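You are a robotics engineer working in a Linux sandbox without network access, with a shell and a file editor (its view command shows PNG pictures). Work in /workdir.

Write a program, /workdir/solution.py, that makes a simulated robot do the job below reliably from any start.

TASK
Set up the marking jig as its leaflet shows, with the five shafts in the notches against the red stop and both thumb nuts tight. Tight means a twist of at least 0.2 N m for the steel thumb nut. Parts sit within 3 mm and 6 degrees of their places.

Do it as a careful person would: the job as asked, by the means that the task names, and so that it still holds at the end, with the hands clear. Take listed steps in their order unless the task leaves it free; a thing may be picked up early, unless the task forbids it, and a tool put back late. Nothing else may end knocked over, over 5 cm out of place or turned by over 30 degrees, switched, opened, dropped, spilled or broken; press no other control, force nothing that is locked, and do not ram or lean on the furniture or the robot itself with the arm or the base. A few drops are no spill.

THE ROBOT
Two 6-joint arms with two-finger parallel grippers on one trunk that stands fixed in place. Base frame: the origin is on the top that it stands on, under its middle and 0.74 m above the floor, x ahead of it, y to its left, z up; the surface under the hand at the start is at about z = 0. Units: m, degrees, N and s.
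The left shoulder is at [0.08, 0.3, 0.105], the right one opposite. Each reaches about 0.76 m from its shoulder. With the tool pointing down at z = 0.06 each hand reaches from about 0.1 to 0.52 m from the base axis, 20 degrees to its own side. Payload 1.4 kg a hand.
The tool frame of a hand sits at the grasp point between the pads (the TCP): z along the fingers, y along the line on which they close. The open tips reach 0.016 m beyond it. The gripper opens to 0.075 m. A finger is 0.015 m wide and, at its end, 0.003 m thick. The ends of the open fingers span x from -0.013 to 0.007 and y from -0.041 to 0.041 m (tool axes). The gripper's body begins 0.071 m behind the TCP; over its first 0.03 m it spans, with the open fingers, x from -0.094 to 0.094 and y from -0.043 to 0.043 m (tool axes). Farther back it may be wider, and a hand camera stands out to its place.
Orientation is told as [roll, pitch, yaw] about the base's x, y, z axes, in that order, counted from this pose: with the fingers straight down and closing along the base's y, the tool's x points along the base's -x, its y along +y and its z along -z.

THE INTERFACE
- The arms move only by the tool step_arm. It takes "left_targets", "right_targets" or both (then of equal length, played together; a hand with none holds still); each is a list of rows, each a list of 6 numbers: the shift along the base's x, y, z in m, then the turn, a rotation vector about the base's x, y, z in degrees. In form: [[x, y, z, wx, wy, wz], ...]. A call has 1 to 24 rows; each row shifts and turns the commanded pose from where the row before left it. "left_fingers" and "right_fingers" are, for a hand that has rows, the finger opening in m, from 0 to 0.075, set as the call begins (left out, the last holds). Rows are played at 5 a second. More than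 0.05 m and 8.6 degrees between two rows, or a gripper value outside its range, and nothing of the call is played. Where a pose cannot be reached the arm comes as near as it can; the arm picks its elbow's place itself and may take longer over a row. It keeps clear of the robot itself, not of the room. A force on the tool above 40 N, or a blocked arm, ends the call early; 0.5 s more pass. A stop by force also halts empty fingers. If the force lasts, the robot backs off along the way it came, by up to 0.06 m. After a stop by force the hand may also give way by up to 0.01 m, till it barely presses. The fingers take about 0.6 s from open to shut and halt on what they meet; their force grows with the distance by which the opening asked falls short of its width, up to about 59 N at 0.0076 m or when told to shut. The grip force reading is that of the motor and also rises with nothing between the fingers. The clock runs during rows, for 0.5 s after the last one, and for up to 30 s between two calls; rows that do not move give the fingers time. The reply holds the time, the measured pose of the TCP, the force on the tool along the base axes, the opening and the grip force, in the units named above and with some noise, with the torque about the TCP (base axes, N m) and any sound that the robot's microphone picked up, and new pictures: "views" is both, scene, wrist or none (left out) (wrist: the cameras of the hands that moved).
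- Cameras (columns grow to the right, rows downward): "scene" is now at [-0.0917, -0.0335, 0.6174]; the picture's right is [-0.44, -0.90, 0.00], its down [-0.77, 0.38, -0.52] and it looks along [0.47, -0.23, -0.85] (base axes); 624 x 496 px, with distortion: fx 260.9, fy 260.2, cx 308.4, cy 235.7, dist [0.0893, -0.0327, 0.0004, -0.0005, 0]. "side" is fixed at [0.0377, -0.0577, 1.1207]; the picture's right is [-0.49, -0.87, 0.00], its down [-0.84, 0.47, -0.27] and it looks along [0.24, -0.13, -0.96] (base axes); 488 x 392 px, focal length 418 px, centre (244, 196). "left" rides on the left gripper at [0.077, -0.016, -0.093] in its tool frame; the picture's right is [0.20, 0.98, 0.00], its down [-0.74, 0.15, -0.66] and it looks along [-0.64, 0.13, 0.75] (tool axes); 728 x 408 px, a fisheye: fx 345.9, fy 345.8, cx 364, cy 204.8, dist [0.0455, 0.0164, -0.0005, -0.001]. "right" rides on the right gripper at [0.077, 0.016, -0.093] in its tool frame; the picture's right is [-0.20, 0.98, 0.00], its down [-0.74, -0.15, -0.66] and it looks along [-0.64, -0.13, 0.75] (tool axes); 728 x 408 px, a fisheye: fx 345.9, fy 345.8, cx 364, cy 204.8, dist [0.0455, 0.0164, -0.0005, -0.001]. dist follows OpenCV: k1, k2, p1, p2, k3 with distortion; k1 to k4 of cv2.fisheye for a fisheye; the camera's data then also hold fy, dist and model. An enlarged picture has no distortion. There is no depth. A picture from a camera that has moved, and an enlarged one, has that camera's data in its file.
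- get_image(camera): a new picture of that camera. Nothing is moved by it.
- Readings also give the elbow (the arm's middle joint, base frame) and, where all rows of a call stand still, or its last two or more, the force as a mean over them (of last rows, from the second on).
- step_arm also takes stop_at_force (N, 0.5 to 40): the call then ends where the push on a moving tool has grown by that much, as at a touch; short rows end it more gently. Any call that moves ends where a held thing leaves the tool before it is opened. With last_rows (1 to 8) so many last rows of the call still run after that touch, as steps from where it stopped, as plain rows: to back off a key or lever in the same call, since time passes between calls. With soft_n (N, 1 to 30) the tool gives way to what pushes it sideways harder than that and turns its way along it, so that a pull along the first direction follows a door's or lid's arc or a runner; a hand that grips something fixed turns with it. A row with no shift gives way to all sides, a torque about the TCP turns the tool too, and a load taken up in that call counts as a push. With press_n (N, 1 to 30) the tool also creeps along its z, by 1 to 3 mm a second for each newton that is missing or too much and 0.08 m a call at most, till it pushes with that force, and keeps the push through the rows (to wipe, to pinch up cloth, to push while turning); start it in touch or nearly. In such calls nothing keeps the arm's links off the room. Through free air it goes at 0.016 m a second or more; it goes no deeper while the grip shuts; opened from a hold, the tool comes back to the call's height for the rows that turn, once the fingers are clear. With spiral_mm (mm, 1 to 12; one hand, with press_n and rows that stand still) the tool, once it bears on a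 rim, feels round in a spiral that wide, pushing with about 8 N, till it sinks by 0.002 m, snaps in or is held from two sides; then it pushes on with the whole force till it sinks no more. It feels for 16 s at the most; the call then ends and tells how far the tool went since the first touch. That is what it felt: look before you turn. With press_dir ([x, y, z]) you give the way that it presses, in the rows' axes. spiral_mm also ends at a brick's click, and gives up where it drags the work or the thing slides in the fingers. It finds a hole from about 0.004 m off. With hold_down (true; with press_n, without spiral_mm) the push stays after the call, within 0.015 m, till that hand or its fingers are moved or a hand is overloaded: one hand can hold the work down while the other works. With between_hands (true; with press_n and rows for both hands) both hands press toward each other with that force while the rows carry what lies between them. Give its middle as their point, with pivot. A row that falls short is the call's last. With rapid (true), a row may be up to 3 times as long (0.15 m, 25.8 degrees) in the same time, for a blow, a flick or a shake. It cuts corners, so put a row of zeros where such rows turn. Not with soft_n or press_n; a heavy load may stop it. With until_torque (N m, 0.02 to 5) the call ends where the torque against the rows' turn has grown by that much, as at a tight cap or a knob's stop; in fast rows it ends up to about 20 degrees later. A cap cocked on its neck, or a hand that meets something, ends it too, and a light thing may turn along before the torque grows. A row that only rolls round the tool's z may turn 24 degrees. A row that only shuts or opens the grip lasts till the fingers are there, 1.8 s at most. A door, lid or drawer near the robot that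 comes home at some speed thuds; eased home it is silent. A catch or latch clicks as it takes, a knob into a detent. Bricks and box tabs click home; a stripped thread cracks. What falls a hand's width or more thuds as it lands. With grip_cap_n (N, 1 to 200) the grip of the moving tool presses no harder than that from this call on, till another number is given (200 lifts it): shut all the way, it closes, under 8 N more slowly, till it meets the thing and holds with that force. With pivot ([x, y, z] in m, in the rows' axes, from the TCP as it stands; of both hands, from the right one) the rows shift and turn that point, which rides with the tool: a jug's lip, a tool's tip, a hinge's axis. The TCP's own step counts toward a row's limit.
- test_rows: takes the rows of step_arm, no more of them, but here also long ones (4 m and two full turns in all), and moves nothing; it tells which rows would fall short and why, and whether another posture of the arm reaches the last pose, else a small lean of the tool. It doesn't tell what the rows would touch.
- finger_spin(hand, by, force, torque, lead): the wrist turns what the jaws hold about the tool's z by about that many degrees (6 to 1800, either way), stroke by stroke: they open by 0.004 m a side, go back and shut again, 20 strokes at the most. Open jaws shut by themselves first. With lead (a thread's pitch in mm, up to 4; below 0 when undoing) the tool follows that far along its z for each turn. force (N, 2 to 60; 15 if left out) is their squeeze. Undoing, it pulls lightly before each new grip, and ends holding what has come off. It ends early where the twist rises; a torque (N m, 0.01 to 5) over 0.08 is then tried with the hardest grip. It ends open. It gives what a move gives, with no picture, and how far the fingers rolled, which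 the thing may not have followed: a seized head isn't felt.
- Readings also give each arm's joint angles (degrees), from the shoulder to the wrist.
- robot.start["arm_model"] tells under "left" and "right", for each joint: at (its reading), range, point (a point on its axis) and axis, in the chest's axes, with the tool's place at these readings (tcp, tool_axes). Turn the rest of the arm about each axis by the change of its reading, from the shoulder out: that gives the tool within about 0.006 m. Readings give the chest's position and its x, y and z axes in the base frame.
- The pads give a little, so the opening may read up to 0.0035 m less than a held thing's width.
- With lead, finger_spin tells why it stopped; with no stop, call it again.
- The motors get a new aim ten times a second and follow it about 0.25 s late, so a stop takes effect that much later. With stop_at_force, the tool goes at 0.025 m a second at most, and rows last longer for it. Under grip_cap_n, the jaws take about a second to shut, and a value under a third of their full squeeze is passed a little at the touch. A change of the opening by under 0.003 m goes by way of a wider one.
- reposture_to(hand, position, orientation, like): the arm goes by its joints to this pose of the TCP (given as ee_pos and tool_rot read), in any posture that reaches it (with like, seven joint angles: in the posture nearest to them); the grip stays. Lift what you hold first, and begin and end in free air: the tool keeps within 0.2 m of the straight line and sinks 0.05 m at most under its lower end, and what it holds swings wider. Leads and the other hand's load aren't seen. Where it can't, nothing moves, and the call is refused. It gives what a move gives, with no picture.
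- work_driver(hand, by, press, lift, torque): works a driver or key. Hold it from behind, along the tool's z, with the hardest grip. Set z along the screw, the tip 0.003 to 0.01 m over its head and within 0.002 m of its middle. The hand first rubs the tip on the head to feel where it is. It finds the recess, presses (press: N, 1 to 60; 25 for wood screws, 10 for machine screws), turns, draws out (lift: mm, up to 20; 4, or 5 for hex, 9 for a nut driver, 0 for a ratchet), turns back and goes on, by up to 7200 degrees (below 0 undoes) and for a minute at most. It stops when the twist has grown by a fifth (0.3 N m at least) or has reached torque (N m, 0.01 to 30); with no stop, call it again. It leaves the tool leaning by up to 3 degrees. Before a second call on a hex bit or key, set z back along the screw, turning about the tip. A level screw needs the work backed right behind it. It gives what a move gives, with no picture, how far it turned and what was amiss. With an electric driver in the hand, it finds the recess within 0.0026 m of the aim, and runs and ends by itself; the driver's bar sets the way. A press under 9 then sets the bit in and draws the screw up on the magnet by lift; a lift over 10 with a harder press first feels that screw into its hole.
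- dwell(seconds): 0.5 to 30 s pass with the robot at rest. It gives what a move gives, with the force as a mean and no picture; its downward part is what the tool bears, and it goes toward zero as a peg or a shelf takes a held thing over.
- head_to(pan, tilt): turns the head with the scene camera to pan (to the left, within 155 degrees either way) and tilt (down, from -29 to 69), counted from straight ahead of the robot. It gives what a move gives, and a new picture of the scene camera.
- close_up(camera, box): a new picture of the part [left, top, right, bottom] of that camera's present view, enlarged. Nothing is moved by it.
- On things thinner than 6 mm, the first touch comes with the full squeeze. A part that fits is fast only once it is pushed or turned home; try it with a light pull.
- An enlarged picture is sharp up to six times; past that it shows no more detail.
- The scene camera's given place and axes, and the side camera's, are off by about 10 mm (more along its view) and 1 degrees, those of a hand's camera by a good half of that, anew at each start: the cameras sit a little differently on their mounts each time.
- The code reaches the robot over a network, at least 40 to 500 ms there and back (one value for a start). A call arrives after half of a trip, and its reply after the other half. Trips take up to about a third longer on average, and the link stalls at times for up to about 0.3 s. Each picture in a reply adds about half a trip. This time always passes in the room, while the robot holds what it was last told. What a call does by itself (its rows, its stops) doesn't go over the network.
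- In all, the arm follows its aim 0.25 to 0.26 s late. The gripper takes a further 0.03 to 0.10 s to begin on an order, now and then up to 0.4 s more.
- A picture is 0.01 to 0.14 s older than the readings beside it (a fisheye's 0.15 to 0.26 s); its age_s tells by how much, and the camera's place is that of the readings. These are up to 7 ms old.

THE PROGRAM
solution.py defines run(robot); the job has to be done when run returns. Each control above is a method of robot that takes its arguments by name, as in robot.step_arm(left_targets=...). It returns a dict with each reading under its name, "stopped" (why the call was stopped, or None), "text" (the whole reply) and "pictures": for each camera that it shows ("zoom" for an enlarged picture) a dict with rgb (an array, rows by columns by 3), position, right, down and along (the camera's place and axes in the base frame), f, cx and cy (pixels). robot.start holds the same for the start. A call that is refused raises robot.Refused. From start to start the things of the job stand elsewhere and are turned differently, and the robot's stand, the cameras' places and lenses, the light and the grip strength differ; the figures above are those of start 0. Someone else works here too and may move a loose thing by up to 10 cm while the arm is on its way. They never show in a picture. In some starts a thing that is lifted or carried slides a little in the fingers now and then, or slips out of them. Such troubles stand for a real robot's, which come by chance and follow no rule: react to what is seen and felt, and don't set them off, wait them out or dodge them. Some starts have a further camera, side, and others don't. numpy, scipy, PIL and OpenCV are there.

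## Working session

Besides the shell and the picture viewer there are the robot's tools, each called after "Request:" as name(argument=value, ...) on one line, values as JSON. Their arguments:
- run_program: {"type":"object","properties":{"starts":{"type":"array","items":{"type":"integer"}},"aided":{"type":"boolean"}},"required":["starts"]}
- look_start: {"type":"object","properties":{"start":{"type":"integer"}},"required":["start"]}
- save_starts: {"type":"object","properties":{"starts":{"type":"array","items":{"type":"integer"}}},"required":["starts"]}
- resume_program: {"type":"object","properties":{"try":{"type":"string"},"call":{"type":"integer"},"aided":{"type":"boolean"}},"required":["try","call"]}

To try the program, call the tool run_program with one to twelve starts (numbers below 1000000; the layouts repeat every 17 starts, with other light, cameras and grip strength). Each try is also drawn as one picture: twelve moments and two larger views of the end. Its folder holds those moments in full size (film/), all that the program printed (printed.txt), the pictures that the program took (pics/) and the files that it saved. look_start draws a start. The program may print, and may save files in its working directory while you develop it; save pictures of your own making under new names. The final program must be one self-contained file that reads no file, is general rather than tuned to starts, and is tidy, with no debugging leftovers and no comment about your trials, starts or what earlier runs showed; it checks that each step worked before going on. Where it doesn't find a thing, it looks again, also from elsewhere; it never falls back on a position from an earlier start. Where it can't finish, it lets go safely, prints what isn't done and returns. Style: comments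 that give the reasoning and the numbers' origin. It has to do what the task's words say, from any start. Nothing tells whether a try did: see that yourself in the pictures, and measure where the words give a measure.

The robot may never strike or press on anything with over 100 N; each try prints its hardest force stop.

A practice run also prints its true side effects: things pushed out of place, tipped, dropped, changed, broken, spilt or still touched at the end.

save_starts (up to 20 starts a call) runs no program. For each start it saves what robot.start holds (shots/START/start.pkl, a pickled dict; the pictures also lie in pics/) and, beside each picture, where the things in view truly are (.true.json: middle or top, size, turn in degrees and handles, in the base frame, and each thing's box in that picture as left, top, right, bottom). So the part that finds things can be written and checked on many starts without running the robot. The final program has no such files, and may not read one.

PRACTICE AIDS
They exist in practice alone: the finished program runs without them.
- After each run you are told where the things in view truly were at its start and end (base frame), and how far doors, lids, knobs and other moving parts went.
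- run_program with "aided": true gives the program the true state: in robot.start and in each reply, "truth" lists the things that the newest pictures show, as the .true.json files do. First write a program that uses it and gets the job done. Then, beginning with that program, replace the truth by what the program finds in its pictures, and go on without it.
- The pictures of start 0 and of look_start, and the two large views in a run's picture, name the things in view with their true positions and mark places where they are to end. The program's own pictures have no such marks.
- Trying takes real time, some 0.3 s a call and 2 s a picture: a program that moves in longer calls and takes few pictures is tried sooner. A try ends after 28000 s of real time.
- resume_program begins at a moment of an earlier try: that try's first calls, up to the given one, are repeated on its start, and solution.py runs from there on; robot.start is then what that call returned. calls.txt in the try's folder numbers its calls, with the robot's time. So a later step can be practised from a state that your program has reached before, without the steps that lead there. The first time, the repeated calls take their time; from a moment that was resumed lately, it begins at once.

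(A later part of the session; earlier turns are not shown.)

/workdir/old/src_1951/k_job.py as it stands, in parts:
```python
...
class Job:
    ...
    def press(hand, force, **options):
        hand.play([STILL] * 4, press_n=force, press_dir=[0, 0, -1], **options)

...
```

```bash
cd /workdir && cat src/e_view.py src/c_shapes.py
```

```text
# ---------------------------------------------------------------------------
# Seeing: the edges of a shape are laid over a picture and drawn to its edges.
# ---------------------------------------------------------------------------

def camera_pose(picture):
    u, _, v = np.linalg.svd(np.array([picture["right"], picture["down"], picture["along"]]).T)
    return pose(picture["position"], u @ v)


def edge_weight(step):
    """Grain makes steps of about 1 grey level a pixel, the faintest true edges about 4."""
    step = np.maximum(step, 0)
    return step * step / (step * step + 9)


class Sighting(NamedTuple):
    T: np.ndarray         # the pose that fits best
    doubt: np.ndarray     # its covariance
    support: float        # the share of the visible edges that the picture bears out
    count: int            # of edge samples in sight
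    surprise: float       # how many deviations it lies from where it was expected

    @property
    def merit(self):
        return self.support - 0.004 * self.surprise ** 2


class View:
    """An enlarged picture. Its camera sits at mount on the carrier: a hand or the head."""
    TURNS = 12    # edge directions that the search tells apart

    def __init__(self, picture, carrier, mount):
        self.rgb, self.carrier, self.mount = picture["rgb"], carrier, mount
        self.f, self.centre = picture["f"], np.array([picture["cx"], picture["cy"]]) - 0.5
        self.size = np.array(self.rgb.shape[1::-1])
        smooth = cv2.GaussianBlur(self.rgb.astype(np.float32), (0, 0), 0.8)
        # Steel mirrors the bench, so it often differs in hue alone: hue counts double.
        grey = smooth.mean(2, keepdims=True)
        smooth = (2 * smooth - grey) * np.float32(110 / np.percentile(grey[::4, ::4], 70))
        self.slopes = [cv2.Scharr(smooth, -1, *way, scale=1 / 32) for way in ((1, 0), (0, 1))]
        self.maps = {}

    @property
    def T(self):
        return self.carrier.T @ self.mount

    def project(self, points):
        """Pixels and depths of base-frame points."""
        local = apply(inverse(self.T), points)
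        depth = np.maximum(local[..., 2:], 1e-4)
        return local[..., :2] / depth * self.f + self.centre, depth[..., 0]

    def holds(self, pixels, rim=3):
        return ((pixels >= rim) & (pixels <= self.size - 1 - rim)).all(-1)

    def direction(self, normals):
        angle = np.arctan2(normals[..., 1], normals[..., 0])
        return np.rint(angle / np.pi * self.TURNS).astype(int) % self.TURNS

    def edge_maps(self, reach):
        """For each direction, how strong an edge lies within about reach pixels (0 to 255)."""
        if 0 not in self.maps:
            du, dv = self.slopes
            uu, uv, vv = (np.einsum("ijk,ijk->ij", a, b) for a, b in ((du, du), (du, dv), (dv, dv)))
            self.maps[0] = []
            for angle in np.arange(self.TURNS) * np.pi / self.TURNS:
                c, s = float(np.cos(angle)), float(np.sin(angle))
                across = np.maximum(c * c * uu + 2 * c * s * uv + s * s * vv, 0)
                step = np.sqrt(across) - 1.5 * np.sqrt(np.maximum(uu + vv - across, 0))
                ahead, behind = (cv2.warpAffine(step, np.array([[1, 0, d * c], [0, 1, d * s]]),
                                                step.shape[::-1]) for d in (1, -1))
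                crest = step * ((step >= ahead) & (step >= behind))
                self.maps[0].append((255 * edge_weight(crest)).astype(np.uint8))
        if reach not in self.maps:
            disc = cv2.getStructuringElement(cv2.MORPH_ELLIPSE, (2 * reach - 1,) * 2)
            self.maps[reach] = np.array([cv2.GaussianBlur(cv2.dilate(edges, disc), (0, 0), 0.5 * reach)
                                         for edges in self.maps[0]])
        return self.maps[reach]

    def samples(self, shape, T, others, spacing=4):
        """The edge samples that nothing hides: points, pixels, normals in the picture, votes.

        The samples of one edge share its error, so however long it is, it has at most six
        votes. Else a shaft's sides would outvote its ends.
        """
        eye = self.T[:3, 3]
        points, tangents, runs = shape.outline(apply(inverse(T), eye))
        points, tangents = apply(T, points), tangents @ T[:3, :3].T
        pixels, depth = self.project(points)
        normals = unit(self.project(points + 1e-4 * tangents)[0] - pixels)[:, ::-1] * [1, -1]
        keep = np.flatnonzero(self.holds(pixels) & (depth > 0.02))
        for solid, where in [(shape, T)] + [(body.shape, body.T) for body in others]:
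            sights = points[keep] - eye
            share = np.clip(sights @ (where[:3, 3] - eye) / (sights ** 2).sum(1), 0, 1)
            near = np.linalg.norm(eye + share[:, None] * sights - where[:3, 3], axis=1) < solid.reach
            if near.any():
                into = inverse(where)
                near[near] = solid.hides(apply(into, eye), apply(into, points[keep[near]]))
                keep = keep[~near]
        # One sample to each cell and direction, so that far edges count no more than near ones.
        cell = np.c_[pixels[keep] // spacing, self.direction(normals[keep]) // 3] @ [1, 1e4, 1e8]
        keep = keep[np.sort(np.unique(cell, return_index=True)[1])]
        return points[keep], pixels[keep], normals[keep], 1 / (1 + np.bincount(runs[keep])[runs[keep]] / 6)

    def ballot(self, shape, T, others, count):
        """Points, pixels and normals of so many samples, drawn by their votes."""
        *samples, votes = self.samples(shape, T, others)
        some = np.searchsorted(np.cumsum(votes), (np.arange(count) + 0.5) / count * votes.sum())
        return [values[some[:count * (len(votes) > 0)]] for values in samples]

    def scenery(self, things, others):
        """The visible edges of several things as one shape, in the frame of the first."""
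        shape, into = Shape(), inverse(things[0].T)
        for thing in things:
            hiding = [other for other in others if other is not thing]
            count = int(self.samples(thing.shape, thing.T, hiding)[3].sum())
            for point, _, (u, v) in zip(*self.ballot(thing.shape, thing.T, hiding, count)):
                shape.edge(apply(into, point[None]) / MM, (into @ self.T)[:3, :3] @ [v, -u, 0])
        shape.reach = 0    # it hides nothing
        return shape

    def score(self, maps, pixels, normals):
        """How well each row of pixels lies on edges with these normals, from 0 to 1."""
        u, v = ((pixels[..., k] + 0.5).clip(0, self.size[k] - 1).astype(np.int32) for k in (0, 1))
        return maps[self.direction(normals), v, u].mean(-1) / 255

    def match(self, pixels, normals, reach):
        """For each sample the offset along its normal to the likeliest edge, and that edge's weight."""
        span = int(np.ceil(reach)) + 1
        offsets = np.arange(-span, span + 0.1, 0.5)
        where = (pixels[:, None] + offsets[:, None] * normals[:, None]).astype(np.float32)
        du, dv = (cv2.remap(slope, where, None, cv2.INTER_LINEAR) for slope in self.slopes)
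        nu, nv = normals[:, None, :1], normals[:, None, 1:]
        step = np.linalg.norm(du * nu + dv * nv, axis=-1) - np.linalg.norm(du * nv - dv * nu, axis=-1)
        before, here, after = step[:, :-2], step[:, 1:-1], step[:, 2:]
        crest = np.where((here >= before) & (here > after), np.maximum(here, 0), 0)
        best = np.arange(len(pixels)), (np.sqrt(crest) * np.exp(-(offsets[1:-1] / reach) ** 2)).argmax(1)
        bend = np.minimum(before[best] - 2 * here[best] + after[best], -1e-6)
        fine = np.clip(0.25 * (before[best] - after[best]) / bend, -0.25, 0.25)
        return offsets[1:-1][best[1]] + fine, edge_weight(crest[best])

    def flow(self, points, origin):
        """How the points' pixels move with a twist about origin: an array of points x 2 x 6."""
        pixels, depth = self.project(points)
        axes = self.T[:3, :3].T
        slope = (self.f * axes[:2] - (pixels - self.centre)[:, :, None] * axes[2]) / depth[:, None, None]
        return np.concatenate([slope, np.cross((points - origin)[:, None], slope)], axis=2)

    def search(self, shape, T, doubt, others, tries=12000, keep=4):
        """The few poses within three deviations of T at which edges lie best, and their reach."""
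        points, _, normals = self.ballot(shape, T, others, 100)
        root = np.linalg.cholesky(doubt)
        # Along the main axes of the edges' motion, a grid as fine as the edge maps are wide.
        flow = np.einsum("nk,nkj->nj", normals, self.flow(points, T[:3, 3]) @ root)
        _, sizes, axes = np.linalg.svd(flow / np.sqrt(len(points)), full_matrices=False)
        if sizes.max(initial=0) < 0.8:
            return [T], 2
        for reach in (2, 3, 4, 6, 9, 14):
            halves = (3 * sizes / reach).astype(int)
            if np.prod(2.0 * halves + 1) < 4 * tries:
                break
        grid = np.indices(2 * halves + 1).reshape(len(halves), -1).T - halves
        steps = grid * reach / np.maximum(sizes, 1e-6) @ axes
        inside = np.linalg.norm(steps, axis=1) <= 3.3
        grid, steps = grid[inside], steps[inside]
        moves = root[:3].T[:, None] + np.cross(root[3:].T[:, None], points - T[:3, 3])
        pixels = self.project(points + np.tensordot(steps, moves, 1))[0]
        score = self.score(self.edge_maps(reach), pixels, normals) - 0.006 * (steps ** 2).sum(1)
        found = []
        while len(found) < keep and score.max() > -1:
            best = score.argmax()
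            found.append(twisted(T, root @ steps[best]))
            score[(np.abs(grid - grid[best]).max(1) <= 2) | (score < score[best] - 0.15)] = -1
        return found, reach

    def refine(self, shape, start, T, doubt, others, reach):
        """Draws the shape from start onto the edges, while doubt holds it toward T."""
        stiffness, found = np.linalg.inv(doubt), start
        for reach in [r for r in (14, 8, 5) if r <= 1.8 * reach] + [3, 2, 2]:
            points, pixels, normals, votes = self.samples(shape, found, others)
            if len(points) < 8:
                return Sighting(T, doubt, 0.0, len(points), 0.0)
            offset, strength = self.match(pixels, normals, reach)
            slope = np.einsum("nk,nkj->nj", normals, self.flow(points, found[:3, 3]))
            # An edge is seen to 0.3 pixels and modelled to 0.15 mm.
            variance = 0.3 ** 2 + (0.15 * MM * self.f / self.project(points)[1]) ** 2
            weight = 0.6 * strength * votes / variance
            back, change = twist_to(found, T), np.zeros(6)
            for scale in (0.6 * reach, 0.4 * reach, 0.3 * reach):
                miss = offset - slope @ change
                trust = weight / (1 + miss ** 2 / (scale ** 2 + variance)) ** 2
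                H = stiffness + slope.T @ (trust[:, None] * slope)
                change = np.linalg.solve(H, stiffness @ back + slope.T @ (trust * offset))
            found = twisted(found, change)
        off = twist_to(T, found)
        support = np.average(strength * np.exp(-((offset - slope @ change) / 1.6) ** 4), weights=votes)
        return Sighting(found, np.linalg.inv(H), float(support), len(points), np.sqrt(off @ stiffness @ off))

    def locate(self, shape, T, doubt, others, **effort):
        """The best Sighting of a shape that is expected at T with covariance doubt."""
        count = len(self.samples(shape, T, others, spacing=6)[0])
        if count < 8:
            return Sighting(T, doubt, 0.0, count, 0.0)
        starts, reach = self.search(shape, T, doubt, others, **effort)
        return max((self.refine(shape, start, T, doubt, others, reach) for start in starts),
                   key=lambda seen: seen.merit)


class Overview(View):
    """Pictures from one place, redrawn as that of one camera that looks straight down.

    In it a thing looks much the same wherever it lies, so it can be sought by sliding a
    drawing of it about. The pictures' given poses become mounts through into.
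    """
    PIXEL = 0.7 * MM
    AREA = np.array([[-0.07, -0.88], [0.70, 0.72]])    # all that the hands can reach

    def __init__(self, pictures, carrier, into):
        cameras = [carrier.T @ into @ camera_pose(picture) for picture in pictures]
        eye = cameras[0][:3, 3]
        down, f = pose(eye, np.array([-Y, -X, -Z]).T), eye[2] / self.PIXEL
        low, high = self.AREA.clip(eye[:2] - 1.5 * eye[2], eye[:2] + 1.5 * eye[2])
        size, centre = ((high - low)[::-1] / self.PIXEL).astype(int), (high - eye[:2])[::-1] / self.PIXEL
        total, weights = 0, 0
        for picture, camera in zip(pictures, cameras):
            lenses = [np.array([[k, 0, u], [0, k, v], [0, 0, 1]]) for k, u, v in
                      ((picture["f"], picture["cx"] - 0.5, picture["cy"] - 0.5), (f, *centre))]
            warp = lenses[0] @ camera[:3, :3].T @ down[:3, :3] @ np.linalg.inv(lenses[1])
            # A picture weighs the more, the farther from its rim or from the black beyond the lens.
            lit = np.pad(cv2.blur(picture["rgb"], (3, 3)).max(2)[1:-1, 1:-1] > 1, 1).astype(np.uint8)
            tent = (cv2.distanceTransform(lit, cv2.DIST_L2, 3) - 3).clip(1e-3, 60)
            drawn = cv2.warpPerspective(np.dstack([picture["rgb"].astype(np.float32), tent]), warp,
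                                        tuple(size.tolist()), flags=cv2.INTER_LINEAR | cv2.WARP_INVERSE_MAP,
                                        borderMode=cv2.BORDER_REPLICATE)
            total, weights = total + drawn[..., :3] * drawn[..., 3:], weights + drawn[..., 3:]
        self.covered = weights[..., 0] > 1
        whole = {"rgb": total / weights, "f": f, "cx": centre[0] + 0.5, "cy": centre[1] + 0.5}
        super().__init__(whole, carrier, inverse(carrier.T) @ down)

    def holds(self, pixels, rim=3):
        return super().holds(pixels, rim) & self.read(self.covered, pixels)

    def read(self, mask, pixels):
        u, v = np.moveaxis(pixels.clip(0, self.size - 1).astype(int), -1, 0)
        return mask[v, u]

    def ground(self, pixels, height):
        """The points at this height that the pixels show."""
        rays = np.c_[(pixels - self.centre) / self.f, np.ones(len(pixels))] @ self.T[:3, :3].T
        return self.T[:3, 3] + rays * (height - self.T[2, 3]) / rays[:, 2:]

    def shadow(self, solids):
        """The pixels that these bodies cover."""
        mask = np.zeros(self.covered.shape, np.uint8)
        for solid in solids:
            for corners in solid.shape.corners:
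                pixels, depths = self.project(apply(solid.T, corners))
                if depths.min() > 0.01:
                    cv2.fillConvexPoly(mask, cv2.convexHull(np.rint(pixels).astype(np.int32)), 1)
        return mask

    def erase(self, pixels, normals):
        """Edges that are accounted for drop out of the further search."""
        maps = self.edge_maps(4)
        for pixel, direction in zip(pixels.astype(int).tolist(), self.direction(normals)):
            for k in (-1, 0, 1):
                cv2.circle(maps[(direction + k) % self.TURNS], pixel, 4, 0, -1)

    def colours(self):
        """Masks by name. Set against the bench's own colour, they hold in any light."""
        red, green, blue = np.log(cv2.GaussianBlur(self.rgb, (0, 0), 1.2) + 4).transpose(2, 0, 1)
        tones = np.array([red - green, blue - green, green])
        some = tones[:, ::5, ::5][:, self.covered[::5, ::5]]
        greenness = -some[0] - 0.5 * some[1]
        bench = np.median(some[:, greenness > np.percentile(greenness, 65)], axis=1)
        warm, cold, light = tones - bench[:, None, None].astype(np.float32)
        # So measured, the plate is (0.2, 0.1, -0.7), red (1.3, 0), brass (0.4, -0.8), steel (0.2, 0.1).
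        other = (np.hypot(warm, cold) > 0.13) & self.covered
        grey = other & (np.abs(warm - 0.25) < 0.3) & (cold > -0.3)
        # What is over 17 cm across is a wall or a leaflet.
        vast = cv2.morphologyEx(other.astype(np.uint8), cv2.MORPH_OPEN, np.ones((243, 243)))
        return {"other": other, "red": other & (warm > 0.8), "brass": other & (cold < -0.5) & (warm < 0.8),
                "dark": grey & (light < -0.3), "steel": grey & (light > -0.3), "pale": grey & (light > 0),
                "vast": vast}


# The sizes were measured by laying these models over enlarged pictures.
HOLES = [(-45, 53), (45, 53)]
STUDS = [(-104, -5), (104, -5)]
PIN_ROWS = (19, -29)
BOARD_HOLES = list(itertools.product((-58, 58), (-28, 28)))
PLATE_TOP, STUD_TOP = 16, 66


def plate_shape():
    shape = Shape().box(244, 134, 2.2, PLATE_TOP)
    for x, y in HOLES:
        shape.ring(x, y, PLATE_TOP, 6).ring(x, y, PLATE_TOP, 4.1)
    for x, y in itertools.product((-81, 81), PIN_ROWS):
        shape.rod(x, y, PLATE_TOP, 28.5, 3, (None, 1.5))
    for x, y in STUDS:
        shape.rod(x, y, PLATE_TOP, STUD_TOP, 3.9, (None, 1.3))
    return shape


def board_shape():
    """It has holes for the dowels at one end and pegs at the other; room is left for pegs at both."""
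    shape = Shape().box(168, 104, 0.7, 14)
    for y in (-28, 28):
        shape.rod(0, y, 14, 21.5, 3.4, (None, 0))
    for x, y in BOARD_HOLES:
        shape.block((x - 2.5, x + 2.5), (y - 2.5, y + 2.5), (14, 21))
    return shape


def leaflet_shape():
    """An A3 sheet that leans back by 30 degrees from its lower edge, with a frame printed 8.4 mm inside."""
    section = [(0, 0), (0, 2), (148, 259), (152, 257), (152, 0)]
    shape = Shape().solid([(x, y, z) for x, z in section for y in (-210, 210)])
    for inset in (0, 8.4):
        corners = [(297, 210 - inset), (inset, 210 - inset), (inset, inset - 210), (297, inset - 210)]
        shape.line(*[(0.5 * up, y, 2.1 + 0.866 * up) for up, y in corners])
    return shape


@functools.cache
def fingers_shape(opening):
    """Two pointed wedges, so many mm apart. Their far sides (-x) flare out toward the motor."""
    sections = [(15.8, -4.3, 2.8), (1.7, -16.6, 5.3), (-11.4, -26, 7.6), (-47.8, -51, 22.8), (-62, -60, 25)]
    seen = [(-16.6, 0, 1.7), (-4.3, 0, 15.6), (6.6, 0, 15.8), (6.6, 2.8, 15.8), (6.7, 7.6, -11.4),
            (6.8, 22.8, -47.8)]
    shape = Shape()
    for side in (-1, 1):
        shape.line(*[(x, side * (y + opening / 2), z) for x, y, z in seen])
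        for pair in itertools.pairwise(sections):
            shape.solid([(x, side * (y + opening / 2), z) for z, far, thick in pair
                         for x, y in itertools.product((far, 6.7), (0, thick))])
    return shape


class Seat(NamedTuple):
    kind: str
    place: tuple     # of the part's middle in the plate's frame, in mm
    travel: float    # how many mm the part goes straight down after it first meets the jig

    @property
    def T(self):
        return pose(np.array(self.place) * MM) @ turned(0, np.pi / 2 * (self.kind == "shaft"))


SEATS = [    # in the order of the leaflet's steps 2 to 8; step 1, the plate, is in place
    *[Seat("dowel", (x, y, 22), 11) for x, y in HOLES],
    Seat("stop", (0, 53, 30), 23),
    *[Seat("rail", (0, y, 27), 13) for y in PIN_ROWS],
    *[Seat("sleeve", (x, y, 31.5), 50) for x, y in STUDS],
    *[Seat("shaft", (x, -4.5, 39.5), 5) for x in NOTCHES],
    Seat("bar", (0, -5, 51.3), 19),
    *[Seat("nut", (x, y, 66.8), 7) for x, y in STUDS],
]

SHAPES = {
    "plate": plate_shape(),
    "board": board_shape(),
    "rack": Shape().box(168, 78, 0.7, 4).comb(168, 30, 38, 4, 17.5, 6).comb(168, -38, -30, 4, 17.5, 6),
    "stop": Shape().box(160, 15, -14, 14),
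    "rail": Shape().comb(180, -8, 8, -11, 11, 7).ring(-81, 0, 11, 4.2).ring(81, 0, 11, 4.2),
    "bar": Shape().box(232, 19.5, -4, 6).block((-80, 80), (-8, 8), (-6, -4)),    # a pad bears on the shafts
    "shaft": Shape().rod(0, 0, -50, 50, 6, (1, 1)),
    "dowel": Shape().rod(0, 0, -16.4, 16.4, 4, (0.4, 0.4)),    # 34 long, but its ends are domed
    "sleeve": Shape().rod(0, 0, -15.5, 15.5, 9, (0.4, 0.4)),
    "nut": Shape().rod(0, 0, -1.5, 9.5, 12.8).rod(0, 0, -9.5, -1.5, 7.5),
    "leaflet": leaflet_shape(),
    # The robot's own parts, rounded up.
    "palm": Shape().block((-96, 8), (-45, 45), (-200, -66)),
    "camera": Shape().block((8, 96), (-42, 42), (-125, -69)),
    "foot": Shape().block((-38, 38), (-104, 104), (0, 2)),
    "turret": Shape().block((-42, 48), (-36, 36), (0, 136)),
    # What the robot keeps its hand out of, around its turret and foot; test_rows tells where.
    "sweep": Shape().rod(0, 0, 0, 136, 70).solid(
        [(x, side * y, z) for x in (-44, 44) for side in (-1, 1) for y, z in ((110, 0), (110, 20), (70, 70))]),
    "upper arm": Shape().block((-32, 32), (-36, 36), (-30, 300)),
    "mast": Shape().rod(12, 0, 0, 25, 54).solid(
        [(x + dx, y, z) for x, z in ((10, 25), (-90, 450)) for dx in (-32, 32) for y in (-32, 32)]),
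}
for end, face in itertools.product((-1, 1), repeat=2):
    SHAPES["stop"].ring(45 * end, 0, 14 * face, 4.5)
    SHAPES["bar"].ring(104 * end, 0, 1 + 5 * face, 5)
for face in (-1, 1):
    SHAPES["sleeve"].ring(0, 0, 15.5 * face, 4.6)
    SHAPES["nut"].ring(0, 0, 9.5 * face, 5)
```

```bash
cd /workdir && cat head.txt src/a_geom.py src/f_arm.py devrun.py build.py lg.sh ed.py
```

```text
"""Sets up the marking jig as its leaflet shows.

The head finds every part by laying a model of its edges over enlarged pictures. For each seat
of the jig, in the leaflet's order, a planner then picks the part, the hand and the grip. The
hands' cameras guide the grasp and the fit, and check the result. Whatever goes wrong, the hands
are emptied, the bench is looked at anew, and the work goes on from what is seen.
"""
import collections
import functools
import itertools
from typing import NamedTuple

import cv2
import numpy as np
from scipy import ndimage
from scipy.spatial import ConvexHull
from scipy.spatial.transform import Rotation

MM = 0.001
DEG = np.pi / 180
X, Y, Z = np.eye(3)


# ---------------------------------------------------------------------------
# Poses: 4 x 4 matrices. A twist is a shift and a rotation vector in base axes,
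# the turn taken about the pose's own origin, just as in a row of step_arm.
# ---------------------------------------------------------------------------

def unit(v):
    return v / (np.linalg.norm(v, axis=-1, keepdims=True) + 1e-12)


def turn(vector):
    return cv2.Rodrigues(np.asarray(vector, float))[0]


def turn_vector(R):
    return Rotation.from_matrix(R).as_rotvec()


def turn_between(a, b):
    """The least rotation that takes the unit vector a to b."""
    axis = np.cross(a, b)
    if np.linalg.norm(axis) < 1e-9:
        axis = np.cross(a, X if abs(a[0]) < 0.9 else Y)
    return turn(unit(axis) * np.arccos(np.clip(a @ b, -1, 1)))


def pose(p=(0, 0, 0), R=np.eye(3)):
    T = np.eye(4)
    T[:3, :3], T[:3, 3] = R, p
    return T


def inverse(T):
    return pose(-T[:3, :3].T @ T[:3, 3], T[:3, :3].T)


def apply(T, points):
    """The points under one pose, or under each of a stack of poses."""
    if T.ndim > 2:
        return points @ T[..., :3, :3].swapaxes(-1, -2) + T[..., None, :3, 3]
    return points @ T[:3, :3].T + T[:3, 3]


def twisted(T, twist):
    return pose(T[:3, 3] + twist[:3], turn(twist[3:]) @ T[:3, :3])


def shifted(T, shift):
    T = T.copy()
    T[..., :3, 3] += shift
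    return T


def turned(axis, angle):
    """Poses that turn about the x, y or z axis (0, 1, 2) by each angle."""
    T = np.tile(np.eye(4), (*np.shape(angle), 1, 1))
    a, b = (axis + 1) % 3, (axis + 2) % 3
    T[..., a, a] = T[..., b, b] = np.cos(angle)
    T[..., b, a], T[..., a, b] = np.sin(angle), -np.sin(angle)
    return T


def twist_to(A, B):
    return np.r_[B[:3, 3] - A[:3, 3], turn_vector(B[:3, :3] @ A[:3, :3].T)]


def spread(shift, angle, axes=np.eye(3)):
    """Covariance of a twist from its deviations (mm, degrees) along the given axes."""
    sigma = np.r_[np.ones(3) * shift * MM, np.ones(3) * angle * DEG]
    A = np.kron(np.eye(2), axes)
    return A @ np.diag(sigma ** 2) @ A.T


def carry_over(R, lever):
    """Takes a twist in the axes R to base axes, and to a point that lies lever away."""
    A = np.kron(np.eye(2), R)
    A[:3, 3:] = np.cross(R.T, lever).T
    return A


# ---------------------------------------------------------------------------
# The arm's links, from robot.start["arm_model"]. Both arms are alike but for the
# signs of their readings; here the joints are: swivel, shoulder, elbow, wrist
# pitch, wrist sideways and roll. All is written for stacks of postures.
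# ---------------------------------------------------------------------------

DOWN = np.diag([-1.0, 1, -1, 1])    # the tool's axes at roll, pitch, yaw = 0
SHOULDER = np.array([0.020, 0, 0.105])
UPPER_ARM, FOREARM, CRANK = 0.264, np.hypot(0.245, 0.060), np.arctan2(0.060, 0.245)
WRIST_DROP = 0.074                  # from the pitch axis to where the last two axes meet
WRIST = np.array([-0.044, 0, -0.1663])    # that point in the tool's frame: the fingers are cranked
# The joints' ranges. The elbow is kept 26 degrees from straight and the wrist 6 from its stop: at
# full stretch, a few millimetres of error in the reach come to several degrees in these two.
LOWEST = np.array([-145, -70, 40, -84, -80, -117]) * DEG
HIGHEST = np.array([145, 118, 175, 84, 80, 117]) * DEG


class Arm:
    def __init__(self, side):
        self.base = np.array([0.06, 0.3 * side, 0])

    def links(self, q):
        """The poses of the six joints and of the tool."""
        q = np.moveaxis(q, -1, 0)
        joints = [pose(self.base) @ turned(2, q[0])]
        for offset, axis, angle in ((SHOULDER, 1, q[1]), (UPPER_ARM * Z, 1, q[2] - CRANK),
                                    (FOREARM * Z, 1, q[3] + CRANK - np.pi),
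                                    (-WRIST_DROP * Z, 0, q[4]), (0 * Z, 2, q[5])):
            joints.append(joints[-1] @ pose(offset) @ turned(axis, angle))
        return joints + [joints[-1] @ DOWN @ pose(-WRIST)]

    def tool(self, q):
        return self.links(q)[-1]

    def joints(self, T):
        """The posture that puts the tool at T; out of reach, the elbow comes out straight."""
        wrist = T[..., :3, :3] @ WRIST + T[..., :3, 3] - self.base
        swivel = np.arctan2(wrist[..., 1], wrist[..., 0])
        R = turned(2, -swivel) @ T @ DOWN
        pitch, roll = np.arctan2(R[..., 0, 2], R[..., 2, 2]), np.arctan2(R[..., 1, 0], R[..., 1, 1])
        out = np.hypot(wrist[..., 0], wrist[..., 1]) + WRIST_DROP * np.sin(pitch) - SHOULDER[0]
        up = wrist[..., 2] + WRIST_DROP * np.cos(pitch) - SHOULDER[2]
        cosine = (out ** 2 + up ** 2 - UPPER_ARM ** 2 - FOREARM ** 2) / (2 * UPPER_ARM * FOREARM)
        bend = np.arccos(np.clip(cosine, -1, 1))
        shoulder = np.arctan2(out, up) - np.arctan2(FOREARM * np.sin(bend), UPPER_ARM + FOREARM * np.cos(bend))
        return np.stack([swivel, shoulder, bend + CRANK, pitch - shoulder - bend - CRANK + np.pi,
                         np.arcsin(np.clip(-R[..., 1, 2], -1, 1)), roll], axis=-1)

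    def jacobian(self, q):
        *joints, tool = self.links(q)
        axes = np.array([T[:3, axis] for T, axis in zip(joints, (2, 1, 1, 1, 0, 2))])
        return np.c_[np.cross(axes, tool[:3, 3] - np.array(joints)[:, :3, 3]), axes].T
import sys,os,time,pickle,traceback
sys.path.insert(0,'/workdir')
import lib
from lib import *
LOG=open('log.txt','w',buffering=1)
G={'n':0,'pic':0,'clock':0,'job':None,'view':None,'truth':None,'drawn':[]}
def log(*a): print(f"[{G['n']} {G['clock']:.0f}s]",*a,file=LOG)
def fmt(v,p=1): return '['+' '.join(f'{x:.{p}f}' for x in np.ravel(v))+']'
class Spy:
    def __init__(s,robot): s._r=robot; s.start=robot.start; s.Refused=robot.Refused
    def __getattr__(s,name):
        f=getattr(s._r,name)
        def g(**k):
            flush(); r=f(**k); G['n']+=1; G['clock']=r.get('clock',G['clock']) or G['clock']
            if r.get('truth'): G['truth']=r['truth']
            if name!='close_up':
                hs=[h for h in('left','right') if h+'_targets' in k or k.get('hand')==h]
                t=name+' '+' '.join(f"{a}={b}" for a,b in k.items() if not a.endswith('targets'))
                for h in hs:
                    if h+'_targets' in k:
                        R=np.array(k[h+'_targets']); t+=f" {h[0]}{len(R)}{fmt(R.sum(0)*[1e3,1e3,1e3,1,1,1])}"
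                    t+=f" ->{fmt(np.array(r[h+'_ee_pos'])*1e3)}{fmt(r[h+'_tool_rot'])} F{fmt(r[h+'_ft_force'],0)} M{fmt(r[h+'_ft_torque'],2)} w{r[h+'_grip_width']*1e3:.1f}"
                if r.get('stopped'): t+=' STOPPED '+str(r['stopped'])
                extra=[l for l in r.get('text','').split('\n') if l.strip() and not l.startswith(('left','right','clock','chest','head pan'))]
                log('  .',t,' | '.join(extra)[:400])
            return r
        return g
def wrap(cls,name,before=None,after=None):
    f=getattr(cls,name)
    def g(self,*a,**k):
        if before: before(self,*a,**k)
        r=f(self,*a,**k)
        if after: after(r,self,*a,**k)
        return r
    setattr(cls,name,g)
_sight=Bench.sight
def sight(self,view,body,*a,**k):
    T=body.T; L=inverse(view.carrier.T)@T; d=np.sqrt(np.diag(self.belief.between(body,view.carrier)))*U
    seen=_sight(self,view,body,*a,**k); G['view']=view; G['drawn'].append((body,Body(body.kind,seen.T),view.carrier.T@L@inverse(T)))
    G['drawn'][-1][1].T=view.carrier.T@L@inverse(T)@seen.T
    if type(view) is View or seen.support<.6: log(f"    see {body.kind}{'*' if isinstance(body.parent,Hand) else ''} s{seen.support:.2f} n{seen.count} z{seen.surprise:.1f} off{fmt(twist_to(T,seen.T)*U)} sd{fmt(d)}>{fmt(np.sqrt(np.diag(seen.doubt))*U)}")
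    return seen
Bench.sight=sight
_view=Hand.view
def flush():
    v=G['view']; job=G['job']
    if v is not None and type(v) is View and job:
        bodies={b:(b if b in job.bench.things else s) for b,s,_ in G['drawn']}
        im=draw(v,list(bodies.values()),job.bench.but(*bodies)); cv2.imwrite(f"k{G['n']:04d}.jpg",im,[1,88])
        hand=v.carrier; t=f"  look tool{fmt(hand.T[:3,3]*1e3)}"
        if hand.held: t+=f" held{fmt(hand.held.local[:3,3]*1e3)} z{fmt(hand.held.local[:3,2],2)}"
        log(t+truth_text(job,hand.held or G['drawn'][-1][0]))
    G['view']=None; G['drawn']=[]
def truth_text(job,part):
    if part is None or not job.bench.all('plate'): return ''
    job.plate=job.bench.plate
    rel=inverse(job.plate.T)@part.T; t=f" {part.kind}@plate{fmt(rel[:3,3]*1e3)} x{fmt(rel[:3,0],3)} z{fmt(rel[:3,2],3)}"
    tr=G['truth'] or []; P=[x for x in tr if x['name']=='jig plate']; C=[x for x in tr if KIND.get(x['name'])==part.kind]
    if P: G['plate']=P[0]
    if C and 'plate' in G:
        c=min(C,key=lambda x:np.linalg.norm(np.array(x['centre'])-part.at)); Tp=truth_body(G['plate']).T
        if Tp[:3,0]@job.plate.T[:3,0]<0: Tp=Tp@turned(2,np.pi)
        t+=f" TRUE{fmt(apply(inverse(Tp),np.array(c['centre']))*1e3)} tilt{c['tilt']}"
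    return t
def save(job,tag):
    r=job.rig.robot; job.rig.robot=None
    class P(pickle.Pickler):
        def persistent_id(s,o):
            if isinstance(o,Shape): return [k for k,v in SHAPES.items() if v is o][0]
    with open(f"state{G['n']}.pkl",'wb') as f: P(f).dump(job)
    job.rig.robot=r; log('SAVED',tag)
def load(path,robot):
    class Q(pickle.Unpickler):
        def persistent_load(s,k): return SHAPES[k]
    job=Q(open(path,'rb')).load(); job.rig.robot=robot; G['job']=job; G['n']=int(path.split('state')[-1][:-4]); return job
def tiltof(T): return round(np.degrees(np.arccos(np.clip(-T[2,2],-1,1))))
def on_leg(job,leg,*a):
    save(job,'leg'); log(f"LEG {leg.part.kind} {leg.hand.name} cost{leg.cost:.1f} last={leg.topple is None} from{fmt(leg.part.at*1e3,0)} tilt{tiltof(leg.part.T@leg.grip)} to{fmt(leg.goal[:3,3]*1e3,0)} tilt{tiltof(leg.goal@leg.grip)} grip{fmt(leg.grip[:3,3]*1e3,0)} cpu{time.process_time():.0f}")
wrap(Job,'carry_out',on_leg)
wrap(Job,'tighten',lambda job,*a:save(job,'tighten'))
wrap(Job,'recover',lambda job,*a:save(job,'recover'))
wrap(Job,'wring',None,lambda r,*a:log(f'WRING {r:.2f}'))
wrap(Job,'sits',None,lambda r,job,part,seat:log(f'SITS {r} {misfit(part,job.bench.plate.T@seat.T)*1e3:.1f}') if misfit(part,job.bench.plate.T@seat.T)<.01 else 0)
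for n in ('pick','insert','lay','set_down','let_go','survey','seek','unload','recover','tighten','start_nut','confirm'):
    if hasattr(Job,n): wrap(Job,n,(lambda n:lambda *a,**k:log(n.upper()))(n))
def on_chart(r,b,view):
    rgb=view.rgb; view.rgb=rgb.clip(0,255).astype('u1'); im=draw(view,b.things,b.but(*b.things)); view.rgb=rgb
    cv2.imwrite(f"s{G['n']:04d}.jpg",im,[1,85]); log('THINGS',' '.join(f"{t.kind}{fmt(t.at*1e3,0)}" for t in b.things))
wrap(Bench,'chart',None,on_chart)
wrap(Hand,'calibrate',None,lambda r,h:log('CAL',h.name,r,fmt(twist_to(h.nominal,h.mount)*U)))
def dbg(what,*a):
    if what=='orient': log(f"    orient share{a[0]} fit{a[1]:.2f} s{a[2].support:.2f} n{a[2].count} z{a[2].surprise:.1f} off{fmt(a[3]*U)} {','.join(t.kind[:2] for t in a[4])}")
    elif what=='identify': log('    identify',' '.join(f'{m:.2f}@{np.degrees(np.arccos(T[2,2].clip(-1,1))):.0f}' for m,T,_ in sorted(a[0],key=lambda x:-x[0])[:7]))
    elif what=='found':
        if G.get('lastkind')!=a[0]: G['k']=0
        G['lastkind']=a[0]; G['k']+=1
        if G['k']<=KINDS[a[0]].count+1: log(f"    cand {a[0]} {a[1]:.2f} s{a[2].support:.2f} {fmt(a[2].T[:3,3]*1e3,0)} z{fmt(a[2].T[:3,2],2)}")
lib.DEBUG=dbg
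_init=Trouble.__init__
def tinit(s,*a): log('TROUBLE',*a); Exception.__init__(s,*a)
Trouble.__init__=tinit

def main(robot,state=None):
    job=load(state,Spy(robot)) if state else Job(Spy(robot)); G['job']=job
    try:
        job.work(); job.finish(); flush()
        save(job,'end'); print('undone',[s.kind for s in job.undone()])
    except Exception:
        log(traceback.format_exc()); print(traceback.format_exc()[-600:])
import glob,re,sys
s=''.join(open(f).read() for f in sorted(glob.glob('/workdir/src/*.py')))
s=''.join(l for l in s.splitlines(True) if 'DEBUG' not in l)
head=open('/workdir/head.txt').read()
open(sys.argv[1] if len(sys.argv)>1 else '/workdir/solution.py','w').write(head+s)
compile(head+s,'solution','exec')
print(len((head+s).splitlines()),'lines; long:',[i+1 for i,l in enumerate((head+s).splitlines()) if len(l)>120])
#!/bin/bash
# lg.sh run from to [grep-v] [width]: log lines by call number
awk -v a=$2 -v b=$3 '{n=substr($1,2)+0; if(n>=a&&n<=b)print}' /workdir/runs/$1/log.txt | sed -e 's/ sd\[[^>]*>.*//' -e 's/step_arm //' -e 's/ x\[[^]]*\]//' -e 's/ cpu[0-9.]*//' -e 's/000000[0-9]*//' -e 's/ press_dir=\[0, 0, -1\]//' -e 's/\[0.0 0.0 0.0 0.0 0.0 0.0\]//' -e 's/ [0-9]*s\] */] /' -e 's/; the commanded pose is now the measured one//' -e 's/\(left\|right\)_fingers/f/' -e 's/ | .*//' | grep -v "${4:-@@@}" | cut -c1-${5:-190}
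def sub(p,*pairs):
    p='/workdir/'+p; s=open(p).read()
    for a,b in zip(pairs[::2],pairs[1::2]):
        assert s.count(a)==1,(p,a,s.count(a)); s=s.replace(a,b)
    open(p,'w').write(s)
def cut(p,a,b,new):
    p='/workdir/'+p; s=open(p).read(); assert s.count(a)==1,(a,s.count(a)); i=s.index(a); j=s.index(b,i) if b else len(s)
    open(p,'w').write(s[:i]+new+s[j:])
```

```bash
cd /workdir && ls runs | tail -30; for r in runs/01[4-7]*; do echo == $r; grep -B6 -E 'does not come away' $r/log.txt | grep step_arm | sed -e 's/step_arm //' | cut -c1-200 | head -12; done
```

```text
006_start15
006_start16
007_start0
007_start7
008_start0
009_start0
010_start0
011_start0
011_start12
011_start7
012_start0
012_start12
012_start4
012_start7
013_start0
014_start0
015_start0
015_start1
015_start10
015_start11
015_start2
015_start3
015_start4
015_start5
015_start6
015_start7
015_start8
015_start9
016_start4
017_start4
== runs/014_start0
== runs/015_start0
== runs/015_start1
== runs/015_start10
[74 123s]   . left_fingers=0.0 l3[0.0 0.0 0.0 0.0 0.0 0.0] ->[340.4 -121.9 41.1][-1.4 0.8 -173.1] F[-4 2 1] M[0.03 -0.27 -0.03] w6.4 
[75 125s]   .  l5[0.2 0.8 17.6 0.3 0.1 0.0] ->[340.3 -121.6 43.1][-2.1 0.1 -172.9] F[1 -6 -3] M[-0.01 -0.27 -0.03] w6.5 
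[76 126s]   .  l3[0.5 -0.9 -14.3 -0.4 -0.2 0.0] ->[340.2 -121.3 41.3][-0.9 0.5 -172.8] F[-8 7 -1] M[0.14 -0.13 -0.07] w6.5 
[77 128s]   . left_fingers=0.018000000000000002 l3[0.0 0.0 0.0 0.0 0.0 0.0] ->[346.8 -117.7 42.3][-0.7 0.7 -171.9] F[-2 3 -0] M[0.05 0.11 -0.07] w17.6 
[78 130s]   .  l3[-2.0 0.8 35.5 -3.6 -2.3 0.1] ->[350.2 -119.0 73.9][3.5 3.1 -171.5] F[-1 2 -2] M[-0.05 0.07 -0.03] w17.6 
[210 375s]   . right_fingers=0.0 r3[0.0 0.0 0.0 0.0 0.0 0.0] ->[254.2 -81.5 47.9][-1.4 20.3 92.6] F[1 12 8] M[0.83 -0.19 -0.13] w16.0 
[211 377s]   .  r7[-0.0 -0.8 28.7 -0.1 0.1 0.1] ->[254.0 -81.8 47.9][-1.4 20.3 92.6] F[1 15 7] M[0.46 -0.07 -0.24] w16.0 
[212 378s]   .  r4[-1.6 -0.3 -31.3 -0.5 0.3 0.1] ->[253.9 -81.2 45.7][-1.9 20.0 92.5] F[3 16 24] M[1.09 0.05 -0.34] w16.0 
[213 380s]   . right_fingers=0.026000000000000002 r3[0.0 0.0 0.0 0.0 0.0 0.0] ->[253.5 -85.3 48.3][-2.1 21.9 94.2] F[-3 14 23] M[1.92 -0.51 0.39] w25.7 
[214 381s]   .  r3[-2.2 3.6 39.2 0.8 -0.0 0.2] ->[234.4 -131.4 63.6][6.3 32.4 97.6] F[-2 -1 2] M[0.16 -0.04 -0.06] w25.8 
== runs/015_start11
== runs/015_start2
[44 62s]   . left_fingers=0.0 l3[0.0 0.0 0.0 0.0 0.0 0.0] ->[375.3 -87.0 54.4][2.3 0.4 69.0] F[0 1 -1] M[-0.04 0.00 0.01] w6.6 
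[45 63s]   .  l4[0.5 0.8 20.6 -0.1 -0.1 0.0] ->[373.6 -84.9 57.6][2.4 0.3 69.0] F[0 -1 -0] M[-0.04 0.01 -0.02] w6.6 
[46 65s]   .  l3[1.2 -1.3 -14.6 -0.4 -0.4 0.0] ->[374.0 -84.4 54.3][1.3 0.8 69.1] F[7 -7 6] M[0.14 0.06 0.03] w6.6 
[47 66s]   . left_fingers=0.018000000000000002 l3[0.0 0.0 0.0 0.0 0.0 0.0] ->[373.5 -85.3 48.9][1.7 0.7 69.1] F[-1 1 0] M[0.01 0.03 0.00] w18.6 
[48 68s]   .  l3[0.8 3.4 34.9 -5.3 -3.4 0.2] ->[375.9 -82.2 80.5][-3.5 3.8 69.0] F[0 -2 1] M[0.06 -0.01 0.03] w18.6 
== runs/015_start3
== runs/015_start4
== runs/015_start5
== runs/015_start6
== runs/015_start7
[42 57s]   . left_fingers=0.0 l3[0.0 0.0 0.0 0.0 0.0 0.0] ->[230.5 -136.3 60.9][0.2 -3.8 -26.6] F[-1 -0 -2] M[0.02 -0.01 0.02] w6.5 
[43 58s]   .  l3[0.2 3.0 19.9 -0.3 -0.1 0.0] ->[230.6 -136.3 60.9][0.2 -3.8 -26.6] F[-0 1 -0] M[0.04 -0.06 0.02] w6.5 
[44 60s]   .  l3[0.3 -1.3 -13.9 -0.5 -0.2 0.0] ->[231.0 -138.0 56.3][-0.7 -4.8 -26.6] F[1 -3 4] M[0.03 -0.07 -0.04] w6.5 
[45 62s]   . left_fingers=0.018000000000000002 l3[0.0 0.0 0.0 0.0 0.0 0.0] ->[230.8 -137.9 54.4][-0.6 -4.5 -26.7] F[-1 -1 1] M[0.05 -0.04 0.02] w17.7 
[46 63s]   .  l3[1.3 3.4 33.7 -3.8 -1.0 0.2] ->[232.5 -134.4 79.7][-3.2 -6.8 -26.0] F[-1 -1 -0] M[0.03 -0.01 0.00] w17.7 
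== runs/015_start8
== runs/015_start9
== runs/016_start4
== runs/017_start4grep: runs/014_start0/log.txt: No such file or directory
grep: runs/016_start4/log.txt: No such file or directory
grep: runs/017_start4/log.txt: No such file or directory
```

```bash
cd /workdir && for r in runs/01[4-7]*; do grep -A14 START_NUT $r/log.txt >/dev/null && { echo == $r; awk '/START_NUT/{f=1} f&&/press_n=3/{c=3} c&&c--{print} /LET_GO/{f=0}' $r/log.txt | sed -e 's/step_arm //' -e 's/ press_dir=\[0, 0, -1\]//' | cut -c1-200 | head -24; }; done
```

```text
== runs/015_start0
[409 736s]   . press_n=3 r4[0.0 0.0 0.0 0.0 0.0 0.0] ->[309.0 -364.4 85.7][0.2 -5.1 -5.2] F[2 -1 6] M[0.02 0.07 0.00] w25.0 
[410 738s]   . press_n=3 r6[1.1 -1.4 3.4 1.7 -0.9 -30.4] ->[309.8 -367.4 86.6][1.8 -5.0 -35.3] F[2 -0 4] M[-0.02 0.09 0.04] w25.0 
[411 740s]   .  r5[0.7 0.7 22.1 -0.1 -0.2 0.1] ->[308.0 -366.6 99.1][1.3 -4.5 -35.6] F[0 -1 -1] M[-0.02 -0.01 0.01] w25.0 
[412 742s]   .  r2[0.0 0.4 7.3 0.1 0.2 0.0] ->[309.6 -365.7 106.2][1.3 -4.6 -35.7] F[-0 -0 0] M[-0.05 -0.06 0.00] w25.0 
[420 754s]   . press_n=3 r4[0.0 0.0 0.0 0.0 0.0 0.0] ->[308.0 -367.6 85.2][0.3 -5.0 -5.7] F[2 -0 4] M[0.03 0.18 -0.01] w24.9 
[421 756s]   . press_n=3 r6[0.1 -2.7 3.1 1.5 -0.8 -30.6] ->[307.8 -369.5 85.6][2.1 -5.2 -35.7] F[2 -0 6] M[0.08 0.18 0.04] w24.9 
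[422 758s]   .  r5[0.6 0.8 21.6 -0.1 -0.3 0.1] ->[306.7 -368.2 86.9][1.9 -4.2 -35.8] F[-5 1 -14] M[0.00 -0.25 0.03] w24.9 
[423 760s]   .  r3[-0.8 -0.2 -20.0 0.1 0.4 0.0] ->[308.1 -368.7 85.9][2.1 -4.8 -35.8] F[3 -1 5] M[-0.04 0.31 0.02] w24.9 
[570 1099s]   . press_n=3 r4[0.0 0.0 0.0 0.0 0.0 0.0] ->[317.8 -141.5 81.5][-2.0 1.4 88.2] F[2 1 6] M[-0.04 0.12 0.01] w24.6 
[571 1101s]   . press_n=3 r6[3.3 -2.8 1.2 0.6 1.6 -30.4] ->[319.9 -143.5 80.2][-0.6 0.3 58.7] F[-2 0 7] M[0.15 0.07 0.05] w24.6 
[572 1103s]   .  r5[0.3 -0.1 22.0 0.2 -0.4 0.1] ->[318.8 -144.8 81.6][-0.2 0.8 58.4] F[-7 -4 -7] M[0.03 -0.33 0.08] w24.6 
[573 1104s]   .  r3[-0.9 -0.2 -21.0 -0.3 0.5 0.0] ->[319.7 -143.6 80.2][-0.3 0.6 58.3] F[1 1 6] M[0.15 0.19 0.00] w24.6 grep: runs/014_start0/log.txt: No such file or directory
grep: runs/016_start4/log.txt: No such file or directory
grep: runs/017_start4/log.txt: No such file or directory
```

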